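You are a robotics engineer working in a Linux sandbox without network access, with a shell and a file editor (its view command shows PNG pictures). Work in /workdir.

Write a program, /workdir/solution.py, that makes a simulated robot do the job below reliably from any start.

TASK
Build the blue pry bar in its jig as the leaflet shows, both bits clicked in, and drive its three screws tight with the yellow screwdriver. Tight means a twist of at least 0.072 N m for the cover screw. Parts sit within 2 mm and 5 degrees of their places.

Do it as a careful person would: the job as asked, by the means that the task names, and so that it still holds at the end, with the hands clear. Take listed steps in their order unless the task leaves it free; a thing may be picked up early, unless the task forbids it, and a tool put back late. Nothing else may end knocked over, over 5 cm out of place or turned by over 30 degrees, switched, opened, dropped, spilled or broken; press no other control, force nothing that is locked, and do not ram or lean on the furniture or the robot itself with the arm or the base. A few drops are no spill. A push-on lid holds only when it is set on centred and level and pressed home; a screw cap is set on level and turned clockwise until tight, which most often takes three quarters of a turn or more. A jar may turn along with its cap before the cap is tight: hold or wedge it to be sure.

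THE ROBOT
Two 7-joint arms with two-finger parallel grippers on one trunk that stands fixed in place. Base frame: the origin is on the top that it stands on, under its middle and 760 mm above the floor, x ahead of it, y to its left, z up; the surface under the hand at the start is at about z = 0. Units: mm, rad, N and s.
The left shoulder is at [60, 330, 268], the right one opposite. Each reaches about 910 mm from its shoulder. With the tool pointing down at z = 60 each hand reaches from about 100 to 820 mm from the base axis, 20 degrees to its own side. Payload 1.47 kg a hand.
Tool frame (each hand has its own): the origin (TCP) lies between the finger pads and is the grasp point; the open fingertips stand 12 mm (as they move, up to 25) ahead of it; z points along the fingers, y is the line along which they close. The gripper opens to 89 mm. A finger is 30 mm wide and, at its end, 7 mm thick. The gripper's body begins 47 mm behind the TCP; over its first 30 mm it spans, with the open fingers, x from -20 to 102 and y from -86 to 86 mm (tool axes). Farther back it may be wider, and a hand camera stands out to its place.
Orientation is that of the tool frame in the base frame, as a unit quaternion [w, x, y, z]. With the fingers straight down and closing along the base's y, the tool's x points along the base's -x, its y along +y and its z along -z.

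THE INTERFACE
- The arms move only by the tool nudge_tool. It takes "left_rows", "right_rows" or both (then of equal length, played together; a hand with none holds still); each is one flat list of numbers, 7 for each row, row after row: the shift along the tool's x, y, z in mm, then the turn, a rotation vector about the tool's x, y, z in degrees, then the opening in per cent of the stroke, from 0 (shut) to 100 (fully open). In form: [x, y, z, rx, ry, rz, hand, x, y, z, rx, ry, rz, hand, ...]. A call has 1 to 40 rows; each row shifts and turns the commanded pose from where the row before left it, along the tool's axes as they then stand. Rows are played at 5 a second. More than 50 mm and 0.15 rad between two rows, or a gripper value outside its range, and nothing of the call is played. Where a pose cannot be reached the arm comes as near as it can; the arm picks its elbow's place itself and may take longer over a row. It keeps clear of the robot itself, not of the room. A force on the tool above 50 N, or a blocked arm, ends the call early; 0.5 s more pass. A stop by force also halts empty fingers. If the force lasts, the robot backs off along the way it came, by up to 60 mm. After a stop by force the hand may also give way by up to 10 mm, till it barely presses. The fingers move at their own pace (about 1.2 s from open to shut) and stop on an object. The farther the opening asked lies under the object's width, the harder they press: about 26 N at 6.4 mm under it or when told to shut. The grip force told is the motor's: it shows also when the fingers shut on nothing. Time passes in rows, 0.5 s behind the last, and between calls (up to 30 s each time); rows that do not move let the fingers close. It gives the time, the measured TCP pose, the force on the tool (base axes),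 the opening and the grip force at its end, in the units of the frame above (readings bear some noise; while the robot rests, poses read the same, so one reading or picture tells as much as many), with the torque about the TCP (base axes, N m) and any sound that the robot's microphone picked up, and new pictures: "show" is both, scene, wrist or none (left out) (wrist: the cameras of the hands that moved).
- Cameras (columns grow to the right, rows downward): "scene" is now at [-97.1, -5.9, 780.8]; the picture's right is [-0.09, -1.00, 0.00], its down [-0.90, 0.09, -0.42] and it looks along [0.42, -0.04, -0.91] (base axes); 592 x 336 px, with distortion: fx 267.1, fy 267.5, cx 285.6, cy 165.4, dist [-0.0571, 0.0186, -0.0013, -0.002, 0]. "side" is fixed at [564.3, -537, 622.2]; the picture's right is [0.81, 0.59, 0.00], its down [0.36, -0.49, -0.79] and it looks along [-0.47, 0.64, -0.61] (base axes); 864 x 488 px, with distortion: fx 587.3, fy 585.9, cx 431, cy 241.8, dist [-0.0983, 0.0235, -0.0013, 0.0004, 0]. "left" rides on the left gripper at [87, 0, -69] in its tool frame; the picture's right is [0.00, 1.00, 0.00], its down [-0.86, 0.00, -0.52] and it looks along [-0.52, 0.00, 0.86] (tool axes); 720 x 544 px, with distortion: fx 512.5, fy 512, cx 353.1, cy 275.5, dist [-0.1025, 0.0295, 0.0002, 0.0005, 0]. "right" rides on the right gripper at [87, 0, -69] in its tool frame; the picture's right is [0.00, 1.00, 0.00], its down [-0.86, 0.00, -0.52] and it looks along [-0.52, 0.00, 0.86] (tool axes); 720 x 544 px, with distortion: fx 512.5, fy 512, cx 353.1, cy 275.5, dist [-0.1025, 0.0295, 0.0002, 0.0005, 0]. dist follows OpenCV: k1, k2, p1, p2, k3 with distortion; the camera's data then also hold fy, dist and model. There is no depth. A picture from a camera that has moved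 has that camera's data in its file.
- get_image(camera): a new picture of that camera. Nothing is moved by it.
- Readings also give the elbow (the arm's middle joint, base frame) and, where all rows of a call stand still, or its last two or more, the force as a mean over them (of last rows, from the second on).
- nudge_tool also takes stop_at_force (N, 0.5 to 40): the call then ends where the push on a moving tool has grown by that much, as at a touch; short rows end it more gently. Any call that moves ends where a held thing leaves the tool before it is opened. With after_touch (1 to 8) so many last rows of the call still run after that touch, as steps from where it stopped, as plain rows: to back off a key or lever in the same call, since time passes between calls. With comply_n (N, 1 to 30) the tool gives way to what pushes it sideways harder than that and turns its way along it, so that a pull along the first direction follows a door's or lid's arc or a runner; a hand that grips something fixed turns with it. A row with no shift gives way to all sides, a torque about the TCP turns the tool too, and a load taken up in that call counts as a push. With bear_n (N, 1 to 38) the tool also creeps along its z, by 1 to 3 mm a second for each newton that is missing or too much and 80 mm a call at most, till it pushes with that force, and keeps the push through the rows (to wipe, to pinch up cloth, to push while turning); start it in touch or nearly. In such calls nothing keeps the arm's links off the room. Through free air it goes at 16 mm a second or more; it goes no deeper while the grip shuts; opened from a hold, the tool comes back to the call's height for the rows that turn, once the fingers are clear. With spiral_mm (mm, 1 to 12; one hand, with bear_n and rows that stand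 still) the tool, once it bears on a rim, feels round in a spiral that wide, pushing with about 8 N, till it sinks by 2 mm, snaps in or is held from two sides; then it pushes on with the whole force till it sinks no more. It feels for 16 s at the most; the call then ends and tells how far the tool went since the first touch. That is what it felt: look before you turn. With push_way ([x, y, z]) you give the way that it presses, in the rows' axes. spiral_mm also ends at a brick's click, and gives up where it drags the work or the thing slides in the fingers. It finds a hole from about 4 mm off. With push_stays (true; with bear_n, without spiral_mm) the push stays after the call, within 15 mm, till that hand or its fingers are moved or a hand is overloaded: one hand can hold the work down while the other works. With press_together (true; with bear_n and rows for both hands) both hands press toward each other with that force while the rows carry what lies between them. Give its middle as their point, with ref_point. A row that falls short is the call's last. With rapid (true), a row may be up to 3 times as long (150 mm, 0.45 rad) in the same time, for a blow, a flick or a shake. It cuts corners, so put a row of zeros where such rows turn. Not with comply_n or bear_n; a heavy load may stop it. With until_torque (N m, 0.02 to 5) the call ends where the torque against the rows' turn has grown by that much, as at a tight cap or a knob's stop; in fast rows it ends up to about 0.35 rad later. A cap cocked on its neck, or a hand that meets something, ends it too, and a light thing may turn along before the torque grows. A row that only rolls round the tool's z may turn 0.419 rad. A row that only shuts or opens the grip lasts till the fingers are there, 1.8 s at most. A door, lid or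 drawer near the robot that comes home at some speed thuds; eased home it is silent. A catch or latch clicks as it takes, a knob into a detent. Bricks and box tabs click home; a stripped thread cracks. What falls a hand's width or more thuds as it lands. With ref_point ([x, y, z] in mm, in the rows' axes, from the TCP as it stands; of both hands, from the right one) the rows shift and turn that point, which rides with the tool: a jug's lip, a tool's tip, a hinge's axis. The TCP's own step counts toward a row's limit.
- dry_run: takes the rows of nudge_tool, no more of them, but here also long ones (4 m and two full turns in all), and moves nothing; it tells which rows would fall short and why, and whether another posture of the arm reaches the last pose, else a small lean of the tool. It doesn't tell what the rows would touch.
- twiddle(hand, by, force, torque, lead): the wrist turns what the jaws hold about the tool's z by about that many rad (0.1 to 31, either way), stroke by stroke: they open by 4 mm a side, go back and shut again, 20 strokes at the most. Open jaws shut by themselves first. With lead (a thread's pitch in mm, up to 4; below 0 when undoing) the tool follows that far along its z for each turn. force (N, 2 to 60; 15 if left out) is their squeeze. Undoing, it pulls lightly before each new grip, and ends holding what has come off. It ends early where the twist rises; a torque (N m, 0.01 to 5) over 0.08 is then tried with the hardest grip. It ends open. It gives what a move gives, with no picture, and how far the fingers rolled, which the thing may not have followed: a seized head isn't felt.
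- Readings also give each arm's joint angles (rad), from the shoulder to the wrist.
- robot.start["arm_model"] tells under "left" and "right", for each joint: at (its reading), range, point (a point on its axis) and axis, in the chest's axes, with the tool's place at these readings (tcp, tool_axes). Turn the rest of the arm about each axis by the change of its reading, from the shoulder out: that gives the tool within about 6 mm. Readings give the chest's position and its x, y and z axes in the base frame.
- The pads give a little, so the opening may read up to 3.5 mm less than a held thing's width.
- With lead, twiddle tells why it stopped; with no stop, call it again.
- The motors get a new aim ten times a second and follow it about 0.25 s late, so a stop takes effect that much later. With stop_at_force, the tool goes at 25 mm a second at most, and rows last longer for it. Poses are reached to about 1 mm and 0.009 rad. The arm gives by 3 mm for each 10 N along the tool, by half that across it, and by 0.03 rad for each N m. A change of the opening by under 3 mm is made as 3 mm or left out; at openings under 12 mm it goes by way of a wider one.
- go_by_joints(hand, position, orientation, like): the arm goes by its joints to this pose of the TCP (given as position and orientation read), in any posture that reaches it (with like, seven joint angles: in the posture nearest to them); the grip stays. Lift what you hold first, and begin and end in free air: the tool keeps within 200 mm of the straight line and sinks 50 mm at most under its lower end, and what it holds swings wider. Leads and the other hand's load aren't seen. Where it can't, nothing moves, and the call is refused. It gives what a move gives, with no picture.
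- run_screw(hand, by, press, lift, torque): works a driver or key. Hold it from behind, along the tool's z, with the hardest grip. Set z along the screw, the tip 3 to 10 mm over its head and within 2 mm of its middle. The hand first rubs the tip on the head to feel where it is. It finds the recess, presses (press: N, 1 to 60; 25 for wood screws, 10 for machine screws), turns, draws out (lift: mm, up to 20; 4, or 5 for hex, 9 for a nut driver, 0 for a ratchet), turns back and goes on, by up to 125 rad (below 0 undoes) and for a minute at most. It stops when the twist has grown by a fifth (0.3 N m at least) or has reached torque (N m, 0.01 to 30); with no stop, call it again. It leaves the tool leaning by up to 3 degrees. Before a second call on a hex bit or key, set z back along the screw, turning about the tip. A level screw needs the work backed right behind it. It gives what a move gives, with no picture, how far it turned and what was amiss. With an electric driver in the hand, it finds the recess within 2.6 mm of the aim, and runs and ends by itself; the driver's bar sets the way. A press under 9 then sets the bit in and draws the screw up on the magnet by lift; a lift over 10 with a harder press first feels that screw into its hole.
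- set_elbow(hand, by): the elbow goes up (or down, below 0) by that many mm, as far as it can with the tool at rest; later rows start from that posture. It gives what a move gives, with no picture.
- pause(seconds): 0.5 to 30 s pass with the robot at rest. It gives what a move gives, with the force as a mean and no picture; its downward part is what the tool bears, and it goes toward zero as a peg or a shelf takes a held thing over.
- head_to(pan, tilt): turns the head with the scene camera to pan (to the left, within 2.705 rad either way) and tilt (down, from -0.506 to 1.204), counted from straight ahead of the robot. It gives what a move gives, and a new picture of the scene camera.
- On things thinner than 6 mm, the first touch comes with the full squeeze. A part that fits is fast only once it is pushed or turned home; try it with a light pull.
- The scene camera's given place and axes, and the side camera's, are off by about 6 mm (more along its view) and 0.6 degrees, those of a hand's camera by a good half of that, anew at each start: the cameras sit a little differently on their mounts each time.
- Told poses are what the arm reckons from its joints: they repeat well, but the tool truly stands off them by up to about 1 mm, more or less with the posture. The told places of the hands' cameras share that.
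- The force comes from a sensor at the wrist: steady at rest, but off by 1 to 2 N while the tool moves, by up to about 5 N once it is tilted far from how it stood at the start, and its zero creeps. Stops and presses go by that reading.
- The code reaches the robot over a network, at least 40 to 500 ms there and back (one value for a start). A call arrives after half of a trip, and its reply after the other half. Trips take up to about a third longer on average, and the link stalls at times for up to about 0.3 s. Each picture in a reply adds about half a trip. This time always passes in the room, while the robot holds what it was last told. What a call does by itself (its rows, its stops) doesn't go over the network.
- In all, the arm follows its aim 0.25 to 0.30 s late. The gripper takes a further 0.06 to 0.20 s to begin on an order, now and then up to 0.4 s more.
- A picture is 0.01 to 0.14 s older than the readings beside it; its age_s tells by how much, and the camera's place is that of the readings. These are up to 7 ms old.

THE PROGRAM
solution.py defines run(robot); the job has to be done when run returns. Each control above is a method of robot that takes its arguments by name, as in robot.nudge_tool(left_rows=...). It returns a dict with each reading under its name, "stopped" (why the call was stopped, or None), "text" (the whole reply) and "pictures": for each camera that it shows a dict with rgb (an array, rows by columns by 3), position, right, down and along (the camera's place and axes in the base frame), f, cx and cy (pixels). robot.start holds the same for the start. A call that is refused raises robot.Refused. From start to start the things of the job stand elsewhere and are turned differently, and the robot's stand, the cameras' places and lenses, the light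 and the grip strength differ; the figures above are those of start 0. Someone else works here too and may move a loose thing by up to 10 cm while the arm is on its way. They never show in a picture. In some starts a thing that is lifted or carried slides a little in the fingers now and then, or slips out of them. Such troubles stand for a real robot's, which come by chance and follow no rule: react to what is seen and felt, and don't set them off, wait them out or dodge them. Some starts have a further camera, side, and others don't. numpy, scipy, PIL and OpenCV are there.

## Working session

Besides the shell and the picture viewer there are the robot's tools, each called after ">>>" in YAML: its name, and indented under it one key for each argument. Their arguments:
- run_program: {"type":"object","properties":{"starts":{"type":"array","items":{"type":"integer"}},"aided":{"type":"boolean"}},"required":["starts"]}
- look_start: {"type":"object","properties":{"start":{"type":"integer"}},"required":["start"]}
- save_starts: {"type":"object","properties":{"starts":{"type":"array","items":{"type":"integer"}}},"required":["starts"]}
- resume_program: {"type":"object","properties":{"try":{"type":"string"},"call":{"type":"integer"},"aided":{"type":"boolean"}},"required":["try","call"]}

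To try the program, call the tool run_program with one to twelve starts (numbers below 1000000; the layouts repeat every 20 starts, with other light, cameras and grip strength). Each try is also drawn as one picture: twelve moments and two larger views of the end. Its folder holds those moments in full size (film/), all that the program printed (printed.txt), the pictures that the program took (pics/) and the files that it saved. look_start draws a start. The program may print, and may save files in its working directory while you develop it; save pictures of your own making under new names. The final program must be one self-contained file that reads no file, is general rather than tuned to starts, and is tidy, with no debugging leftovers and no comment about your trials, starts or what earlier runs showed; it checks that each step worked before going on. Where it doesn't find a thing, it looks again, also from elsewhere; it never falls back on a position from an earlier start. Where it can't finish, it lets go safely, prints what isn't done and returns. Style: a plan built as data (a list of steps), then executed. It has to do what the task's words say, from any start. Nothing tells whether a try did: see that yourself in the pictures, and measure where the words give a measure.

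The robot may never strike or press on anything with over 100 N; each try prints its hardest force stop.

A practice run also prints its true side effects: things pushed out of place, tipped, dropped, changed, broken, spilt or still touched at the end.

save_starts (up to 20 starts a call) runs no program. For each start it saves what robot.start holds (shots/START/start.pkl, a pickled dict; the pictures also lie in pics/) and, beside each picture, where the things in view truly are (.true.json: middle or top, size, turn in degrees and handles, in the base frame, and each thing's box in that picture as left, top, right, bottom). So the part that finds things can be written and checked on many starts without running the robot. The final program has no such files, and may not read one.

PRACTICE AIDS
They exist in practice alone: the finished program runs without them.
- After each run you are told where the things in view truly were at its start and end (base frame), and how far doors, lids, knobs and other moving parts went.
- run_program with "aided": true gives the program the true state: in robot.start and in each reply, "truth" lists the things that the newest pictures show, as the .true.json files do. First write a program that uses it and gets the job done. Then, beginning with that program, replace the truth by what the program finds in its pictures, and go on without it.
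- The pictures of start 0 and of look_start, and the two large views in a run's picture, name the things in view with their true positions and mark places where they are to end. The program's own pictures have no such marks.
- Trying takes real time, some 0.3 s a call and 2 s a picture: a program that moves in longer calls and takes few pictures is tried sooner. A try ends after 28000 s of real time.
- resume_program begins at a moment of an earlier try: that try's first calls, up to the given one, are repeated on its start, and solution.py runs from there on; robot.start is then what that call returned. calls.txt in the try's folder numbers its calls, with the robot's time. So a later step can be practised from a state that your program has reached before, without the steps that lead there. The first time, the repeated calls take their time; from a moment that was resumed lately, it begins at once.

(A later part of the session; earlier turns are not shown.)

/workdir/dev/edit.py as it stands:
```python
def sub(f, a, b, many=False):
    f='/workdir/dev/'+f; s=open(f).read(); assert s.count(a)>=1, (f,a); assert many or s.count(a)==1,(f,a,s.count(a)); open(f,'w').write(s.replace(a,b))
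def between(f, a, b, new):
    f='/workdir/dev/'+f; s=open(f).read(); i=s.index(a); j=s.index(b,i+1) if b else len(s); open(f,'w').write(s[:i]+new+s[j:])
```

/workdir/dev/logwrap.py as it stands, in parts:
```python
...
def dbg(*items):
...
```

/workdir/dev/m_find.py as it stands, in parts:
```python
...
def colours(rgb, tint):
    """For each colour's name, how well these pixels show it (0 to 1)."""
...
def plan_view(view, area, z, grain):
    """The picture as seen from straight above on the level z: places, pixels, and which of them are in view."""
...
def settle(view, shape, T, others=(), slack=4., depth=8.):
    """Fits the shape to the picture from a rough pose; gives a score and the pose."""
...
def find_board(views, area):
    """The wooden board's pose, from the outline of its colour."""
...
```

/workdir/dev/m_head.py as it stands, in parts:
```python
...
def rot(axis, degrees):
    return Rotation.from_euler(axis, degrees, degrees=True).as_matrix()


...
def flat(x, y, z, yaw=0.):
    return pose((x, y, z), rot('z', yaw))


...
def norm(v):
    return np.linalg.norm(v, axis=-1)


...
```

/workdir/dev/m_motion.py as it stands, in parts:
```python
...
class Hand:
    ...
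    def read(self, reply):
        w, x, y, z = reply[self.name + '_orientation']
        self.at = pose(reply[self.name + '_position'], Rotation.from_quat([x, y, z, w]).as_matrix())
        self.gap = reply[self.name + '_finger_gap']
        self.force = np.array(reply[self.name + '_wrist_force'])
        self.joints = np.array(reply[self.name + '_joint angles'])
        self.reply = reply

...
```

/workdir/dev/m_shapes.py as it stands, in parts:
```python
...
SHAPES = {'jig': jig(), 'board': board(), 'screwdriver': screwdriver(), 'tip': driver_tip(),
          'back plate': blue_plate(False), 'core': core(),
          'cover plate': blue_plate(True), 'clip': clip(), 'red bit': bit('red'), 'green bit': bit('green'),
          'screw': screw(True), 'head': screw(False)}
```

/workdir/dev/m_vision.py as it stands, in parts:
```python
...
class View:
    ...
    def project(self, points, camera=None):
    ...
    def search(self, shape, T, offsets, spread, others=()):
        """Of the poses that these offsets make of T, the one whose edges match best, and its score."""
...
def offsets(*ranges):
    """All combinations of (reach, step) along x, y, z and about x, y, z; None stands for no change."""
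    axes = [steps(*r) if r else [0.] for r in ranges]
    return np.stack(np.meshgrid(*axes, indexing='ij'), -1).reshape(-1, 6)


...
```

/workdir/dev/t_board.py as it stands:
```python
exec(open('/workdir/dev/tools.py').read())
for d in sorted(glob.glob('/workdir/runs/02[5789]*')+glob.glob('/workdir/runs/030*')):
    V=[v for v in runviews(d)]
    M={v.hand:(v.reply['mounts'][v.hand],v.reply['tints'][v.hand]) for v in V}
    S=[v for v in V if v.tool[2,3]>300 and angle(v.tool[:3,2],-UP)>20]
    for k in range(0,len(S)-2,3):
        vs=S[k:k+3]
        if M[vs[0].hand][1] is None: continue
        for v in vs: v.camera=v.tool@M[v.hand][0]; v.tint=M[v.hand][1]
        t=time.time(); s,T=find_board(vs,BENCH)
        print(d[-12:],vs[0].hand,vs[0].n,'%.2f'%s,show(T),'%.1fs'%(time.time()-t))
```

```bash
cd /workdir; for s in 1 5; do awk '/^#2[5-9] |^#3[01] /{p=1} /^#32 /{p=0} p' runs/030_start$s/replies.txt | grep -v "joint\|elbow\|chest\|head pan\|orientation\|torque\|picture\|truth" | grep "^#\|left_\|heard\|stopped\|time" | cut -c1-150 | paste -sd' ' | sed 's/ #/\n#/g'; done; cat runs/030_start1/printed.txt | head -20; ls runs/030_start1 | grep -v "^v\|state"
```

```text
#25 nudge_tool {'left_rows': '3 rows, last [0.0, 0.0, 0.0, 0.0, 0.0, 0.0, 32.4]', 'show': 'wrist'} time_s: 73.0 left_position: [197.0, -1.1, 69.5] left_wrist_force: [-0.1, 0.3, 0.5] left_finger_gap: 28.7 left_grip_force: 0.0
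#26 nudge_tool {'left_rows': '2 rows, last [0.0, 0.0, 0.0, 0.0, 0.0, 0.0, 21.1]'} time_s: 74.7 left_position: [201.7, -3.6, 60.9] left_wrist_force: [-0.5, 0.3, 0.7] left_finger_gap: 18.9 left_grip_force: 0.2
#27 nudge_tool {'left_rows': '15 rows, last [0.0, 0.0, 0.0, 0.0, -0.0, -0.0, 21.1]', 'stop_at_force': 4} time_s: 78.5 left_position: [201.5, -3.4, 43.9] left_wrist_force: [0.1, -0.1, 0.6] left_finger_gap: 18.9 left_grip_force: 0.1
#28 nudge_tool {'left_rows': '2 rows, last [0.0, 0.0, 0.0, 0.0, 0.0, 0.0, 0.0]'} time_s: 80.3 left_position: [201.5, -2.7, 43.9] left_wrist_force: [0.2, 2.1, 0.6] left_mean force: [0.17, 1.16, 0.71] left_finger_gap: 9.1 left_grip_force: 24.1
#29 nudge_tool {'left_rows': '4 rows, last [0.0, 0.0, 0.0, 0.0, 0.0, 0.0, 0.0]'} time_s: 81.9 left_position: [201.0, -3.1, 59.0] left_wrist_force: [0.2, 0.9, -2.4] left_finger_gap: 9.1 left_grip_force: 23.7
#30 nudge_tool {'left_rows': '8 rows, last [17.1, 13.1, -0.8, 0.0, -0.0, 7.5, 18.9]'} time_s: 84.3 left_position: [220.9, -153.1, 85.8] left_wrist_force: [-0.3, 0.2, 0.2] left_finger_gap: 16.8 left_grip_force: 0.1
#31 nudge_tool {'left_rows': '5 rows, last [0.0, 0.0, 0.0, 0.0, 0.0, 0.0, 100.0]', 'show': 'wrist'} time_s: 86.1 left_position: [245.4, -148.6, 170.9] left_wrist_force: [-0.2, 0.4, 0.6] left_mean force: [-0.33, 0.49, 0.94] left_finger_gap: 88.9 left_grip_force: 0.0
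#25 nudge_tool {'left_rows': '3 rows, last [0.0, 0.0, 0.0, 0.0, 0.0, 0.0, 32.4]', 'show': 'wrist'} time_s: 70.7 left_position: [208.3, -31.3, 69.6] left_wrist_force: [-0.2, 0.0, -0.3] left_finger_gap: 29.2 left_grip_force: 0.0
#26 nudge_tool {'left_rows': '2 rows, last [0.0, 0.0, 0.0, 0.0, 0.0, 0.0, 21.1]'} time_s: 72.1 left_position: [211.6, -35.3, 61.2] left_wrist_force: [-0.2, -0.1, -0.1] left_finger_gap: 18.3 left_grip_force: 0.0
#27 nudge_tool {'left_rows': '15 rows, last [0.0, 0.0, 0.0, 0.0, -0.0, 0.0, 21.1]', 'stop_at_force': 4} time_s: 75.8 left_position: [211.6, -35.7, 43.9] left_wrist_force: [-0.1, -0.3, -0.1] left_finger_gap: 18.3 left_grip_force: 0.1
#28 nudge_tool {'left_rows': '2 rows, last [0.0, 0.0, 0.0, 0.0, 0.0, 0.0, 0.0]'} time_s: 77.5 left_position: [211.6, -35.0, 43.8] left_wrist_force: [-0.2, -0.6, 0.2] left_mean force: [-0.23, -0.3, 0.04] left_finger_gap: 9.4 left_grip_force: 27.3
#29 nudge_tool {'left_rows': '4 rows, last [0.0, 0.0, 0.0, 0.0, 0.0, 0.0, 0.0]'} time_s: 78.9 left_position: [212.2, -35.0, 59.2] left_wrist_force: [0.4, 1.1, -3.5] left_finger_gap: 9.4 left_grip_force: 28.2
#30 nudge_tool {'left_rows': '7 rows, last [12.7, 15.4, -0.8, 0.0, 0.0, 7.6, 18.9]'} time_s: 81.0 left_position: [214.4, -155.0, 85.8] left_wrist_force: [-0.1, 0.1, -0.1] left_finger_gap: 16.8 left_grip_force: 0.0
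#31 nudge_tool {'left_rows': '5 rows, last [0.0, 0.0, 0.0, 0.0, 0.0, 0.0, 100.0]', 'show': 'wrist'} time_s: 82.6 left_position: [249.4, -150.3, 170.3] left_wrist_force: [-0.3, -0.1, -0.1] left_mean force: [-0.22, 0.27, 0.11] left_finger_gap: 88.9 left_grip_force: 0.1
The pry bar is built.
calls.txt
dbg.txt
film
film.png
pics
printed.txt
replies.txt
solution.py
```

```bash
cd /workdir; cat > /tmp/t.py <<'E'
import re,glob
for d in sorted(glob.glob('/workdir/runs/0*')):
    try: dbg=open(d+'/dbg.txt').read().split('\n'); rep=open(d+'/replies.txt').read()
    except: continue
    calls={int(m.group(1)):m.group(2) for m in re.finditer(r'(?s)#(\d+) (.*?)(?=\n#\d+ |\Z)',rep)}
    cur='';rest=''
    for l in dbg:
        if '== step' in l: cur=l
        if 'rests' in l or 'second' in l: rest=l[l.index('['):l.index('|')]
        if 'hand ' in l and ('left' in l or 'right' in l) and 'TROUBLE' not in l and 'HEARD' not in l: h='left' if 'left' in l else 'right'
        if 'gripped' in l and 'screw' in cur and 'drive' not in cur:
            n=int(l.split()[0][1:])
            g=lambda n,k:re.search(h+'_'+k+r': (.*)',calls[n]).group(1)
            try: print(d[-12:],h,rest,g(n,'position'),'gap',g(n,'finger_gap'),g(n+1,'finger_gap'),'F',g(n,'wrist_force'),g(n+1,'wrist_force'))
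            except Exception as e: pass
E
python3 /tmp/t.py
```

```text
/016_start13 right [205.9 8.7 10.4 [205.3, 8.8, 45.8] gap 9.2 9.2 F [0.0, -0.8, 0.0] [-0.1, -0.2, -0.3]
/017_start13 right [206.5 8.9 11.4 [206.7, 8.8, 46.6] gap 8.8 8.8 F [0.2, 0.0, 0.1] [0.1, -0.3, -0.1]
/017_start13 right [203.5 36.9 10.2 [203.3, 37.5, 45.2] gap 9.2 9.2 F [-0.7, -0.2, 0.1] [0.1, -0.4, -0.3]
/017_start13 right [201.3 64.5 11.3 [201.0, 65.0, 46.5] gap 8.8 8.8 F [0.0, -0.9, 0.3] [0.2, -0.4, -0.2]
/020_start13 right [328.1 -109.9 17.5 [289.6, -729.7, 329.8] gap 88.8 88.8 F [0.0, -0.5, -0.1] [0.1, -0.4, -0.1]
/028_start61 left [202.3 -2.4 10.6 [202.4, -2.3, 46.4] gap 8.8 8.8 F [0.4, -0.4, 0.0] [0.7, -0.3, -0.5]
/028_start61 left [202.3 -30.3 10.8 [202.6, -30.3, 46.4] gap 8.8 8.8 F [0.4, -0.6, 0.1] [0.5, -0.4, -0.7]
/028_start61 left [202.7 25.7 10.9 [202.5, 25.9, 46.7] gap 8.8 8.8 F [0.7, -0.7, 0.0] [0.5, -0.3, -0.3]
/028_start61 left [331.9 -153.2 16.4 [335.7, -237.8, 31.5] gap 29.1 29.1 F [0.1, -0.3, -0.1] [0.4, -0.6, -1.4]
/028_start82 left [201.8 -12.3 11.9 [201.8, -11.9, 47.7] gap 8.7 8.7 F [-0.3, 0.5, -0.1] [-0.4, 0.4, -0.9]
/028_start82 left [218.3 -71.1 -0.2 [218.3, -70.7, 35.1] gap 8.7 8.7 F [-0.6, 0.5, -0.4] [0.0, 0.7, -0.6]
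/028_start82 left [217.6 -69.6 -0.6 [217.5, -69.3, 35.4] gap 8.7 8.7 F [0.1, 0.5, -0.1] [-0.2, 0.8, -0.4]
/028_start82 left [216.8 -69.1 -0.5 [216.3, -69.3, 33.5] gap 8.7 8.7 F [0.3, 0.4, -0.4] [0.1, 0.6, -0.6]
/028_start84 left [146.9 -109.0 0.4 [147.3, -108.6, 35.9] gap 8.7 8.7 F [-0.9, 0.2, 0.0] [-0.3, 0.2, -0.4]
/028_start84 left [143.3 -68.3 9.9 [144.2, -68.4, 46.3] gap 8.7 8.7 F [-0.4, 0.2, 0.3] [-0.6, 0.5, -0.1]
/028_start84 left [177.1 -118.0 0.2 [177.4, -117.8, 36.2] gap 8.7 8.7 F [-0.3, 0.4, 0.2] [-0.8, 0.3, -0.4]
/028_start93 right [206.2 8.4 11.2 [205.9, 9.1, 46.4] gap 8.8 8.8 F [-0.1, -0.1, 0.8] [0.3, 0.0, 0.7]
/028_start93 right [202.9 36.2 9.7 [202.9, 36.5, 45.5] gap 8.8 8.8 F [-0.4, -0.4, 0.8] [0.0, 0.1, 0.2]
/028_start93 right [200.4 64.0 10.1 [200.3, 64.9, 45.7] gap 8.8 8.8 F [0.0, -0.5, 0.8] [0.2, 0.1, 0.3]
/028_start93 right [200.9 59.8 19.8 [201.4, 59.8, 54.3] gap 8.8 8.8 F [0.2, 0.4, 0.9] [-0.3, -0.2, 0.6]
/028_start93 right [330.3 -109.0 16.7 [-215.6, -685.6, 390.1] gap 88.7 88.7 F [0.1, 0.2, 0.7] [-0.2, 0.3, 0.9]
029_start101 left [202.0 -3.1 10.0 [201.7, -3.6, 45.2] gap 9.1 9.1 F [-0.4, 1.5, 0.1] [-0.2, 0.0, 0.0]
029_start101 left [202.3 -30.5 10.0 [203.2, -30.8, 45.9] gap 9.1 9.1 F [-0.4, -1.0, 0.7] [-0.1, 0.2, -0.1]
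029_start101 left [202.4 25.6 10.0 [202.5, 25.5, 46.7] gap 8.7 8.7 F [-0.2, -0.1, 0.8] [-0.2, -0.3, -0.2]
029_start101 left [332.1 -154.4 17.6 [336.2, -238.0, 32.6] gap 29.6 29.6 F [-0.6, 0.1, 0.2] [-0.5, -0.1, -0.8]
029_start113 right [205.2 8.8 10.0 [205.1, 9.2, 45.9] gap 9.2 9.2 F [0.1, -0.1, 1.3] [-0.1, 0.2, 0.3]
029_start113 right [200.1 64.7 10.0 [200.9, 64.7, 45.6] gap 9.2 9.2 F [0.1, 0.3, 0.8] [0.3, 0.0, 0.1]
029_start113 right [202.9 37.0 10.0 [203.4, 36.8, 45.6] gap 9.2 9.2 F [0.1, -0.8, 0.8] [0.0, 0.1, 0.2]
029_start113 right [329.6 -109.8 18.1 [-217.3, -684.4, 390.0] gap 88.8 88.8 F [0.1, 0.0, 0.5] [0.0, 0.0, 0.4]
s/030_start1 left [201.4 -2.9 10.0 [201.5, -2.7, 43.9] gap 9.1 9.1 F [0.2, 2.1, 0.6] [0.2, 0.9, -2.4]
s/030_start1 left [196.2 0.3 10.0 [196.5, 0.4, 45.0] gap 8.8 8.8 F [-0.2, 3.0, 1.7] [-0.5, 0.1, 0.2]
s/030_start1 left [198.6 -55.8 10.0 [198.9, -55.8, 45.5] gap 8.8 8.8 F [-0.1, 0.3, 0.8] [-0.4, 0.1, 0.2]
s/030_start3 left [193.7 32.9 0.0 [193.4, 33.0, 35.3] gap 8.8 8.8 F [0.1, 0.4, 0.4] [0.1, 0.1, 0.1]
s/030_start3 left [192.6 82.9 10.1 [193.0, 82.9, 45.6] gap 9.2 9.2 F [-0.1, 0.1, 0.8] [-0.2, 0.7, 0.3]
s/030_start3 left [194.6 111.0 10.1 [194.7, 111.1, 45.4] gap 9.2 9.2 F [-0.2, -0.2, 0.4] [0.3, 0.5, 0.2]
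s/030_start5 left [212.0 -34.9 10.1 [211.6, -35.0, 43.8] gap 9.4 9.4 F [-0.2, -0.6, 0.2] [0.4, 1.1, -3.5]
s/030_start5 left [212.6 -22.4 10.1 [212.4, -22.6, 45.7] gap 9.0 9.0 F [-0.1, 0.3, 0.4] [-0.1, 0.2, -0.1]
s/030_start5 left [211.3 5.2 10.0 [211.3, 5.5, 45.1] gap 9.4 9.4 F [-0.2, 1.0, 0.0] [-0.3, 0.2, -0.1]
s/030_start6 left [213.1 -25.9 9.9 [212.9, -25.7, 45.4] gap 9.2 9.2 F [0.0, 1.1, 1.2] [0.0, 0.2, 0.0]
s/030_start6 left [213.1 -53.7 9.9 [212.9, -53.7, 45.6] gap 8.8 8.8 F [-0.2, 0.0, 0.5] [-0.1, 0.3, 0.0]
s/030_start6 left [214.5 -82.0 10.1 [214.9, -81.7, 45.4] gap 9.2 9.2 F [-0.2, 1.2, 0.7] [0.2, 0.5, 0.4]
```

```bash
cd /workdir
cat > /tmp/e1.py <<'E'
exec(open('/workdir/dev/edit.py').read())
between('m_find.py','def find_board(','def bare_bench','''def find_board(views, area):
    """The wooden board's score and pose, from where its colour ends."""
    plans = [plan_view(view, area, 8, 3.) for view in views]
    wood = np.max([colours(rgb, view.tint)['wood'] * seen for view, (_, rgb, seen) in zip(views, plans)], 0)
    grid, yaws = offsets((165, 3), (165, 3), None, None, None, None)[:, :3], range(0, 180, 3)
    outside = [(abs(grid @ rot('z', yaw))[:, :2] - (115, 85)).max(1).reshape(111, 111) for yaw in yaws]
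    scores = np.array([cv2.filter2D(wood, -1, np.float32((d < 0) * (d > -15)) - .5 * ((d > 0) & (d < 15))) for d in outside])
    k, i, j = np.unravel_index(scores.argmax(), scores.shape)
    T = flat(*plans[0][0][i, j, :2], 0, yaws[k])
    view = min(views, key=lambda view: norm(view.project(T[:3, 3]) - view.centre))
    return max((settle(view, SHAPES['board'], T @ flat(0, 0, 0, a), slack=6, depth=0) for a in (0, 180)), key=lambda f: f[0])


''')
E
python3 /tmp/e1.py; OMP_NUM_THREADS=1 timeout 500 python3 dev/t_board.py 2>&1 | awk '{ if ($4<0.6) print; n++; t=$NF } END {print n, t}'
```

```text
/025_start42 right 7 0.54 [267.94 86.60 -1.01 | -0.42 0.06 -91.67] 0.3s
/025_start42 right 22 0.53 [267.69 87.08 -0.90 | -0.41 0.04 -91.78] 0.3s
/025_start42 right 37 0.41 [267.88 86.93 -0.58 | -0.25 0.36 -91.80] 0.3s
029_start104 right 19 0.55 [203.04 33.00 0.49 | -0.07 -0.26 -87.67] 0.3s
029_start104 right 43 0.44 [203.07 35.24 0.87 | 0.63 -0.30 -87.62] 0.3s
029_start110 right 32 0.56 [224.97 -36.03 0.52 | -0.11 -0.06 -90.18] 0.3s
029_start110 right 41 0.57 [225.87 -36.46 -0.64 | 0.08 -0.33 -90.05] 0.3s
029_start113 left 7 0.51 [261.39 117.57 -2.11 | -0.13 0.72 -84.26] 0.3s
105 0.3s
```

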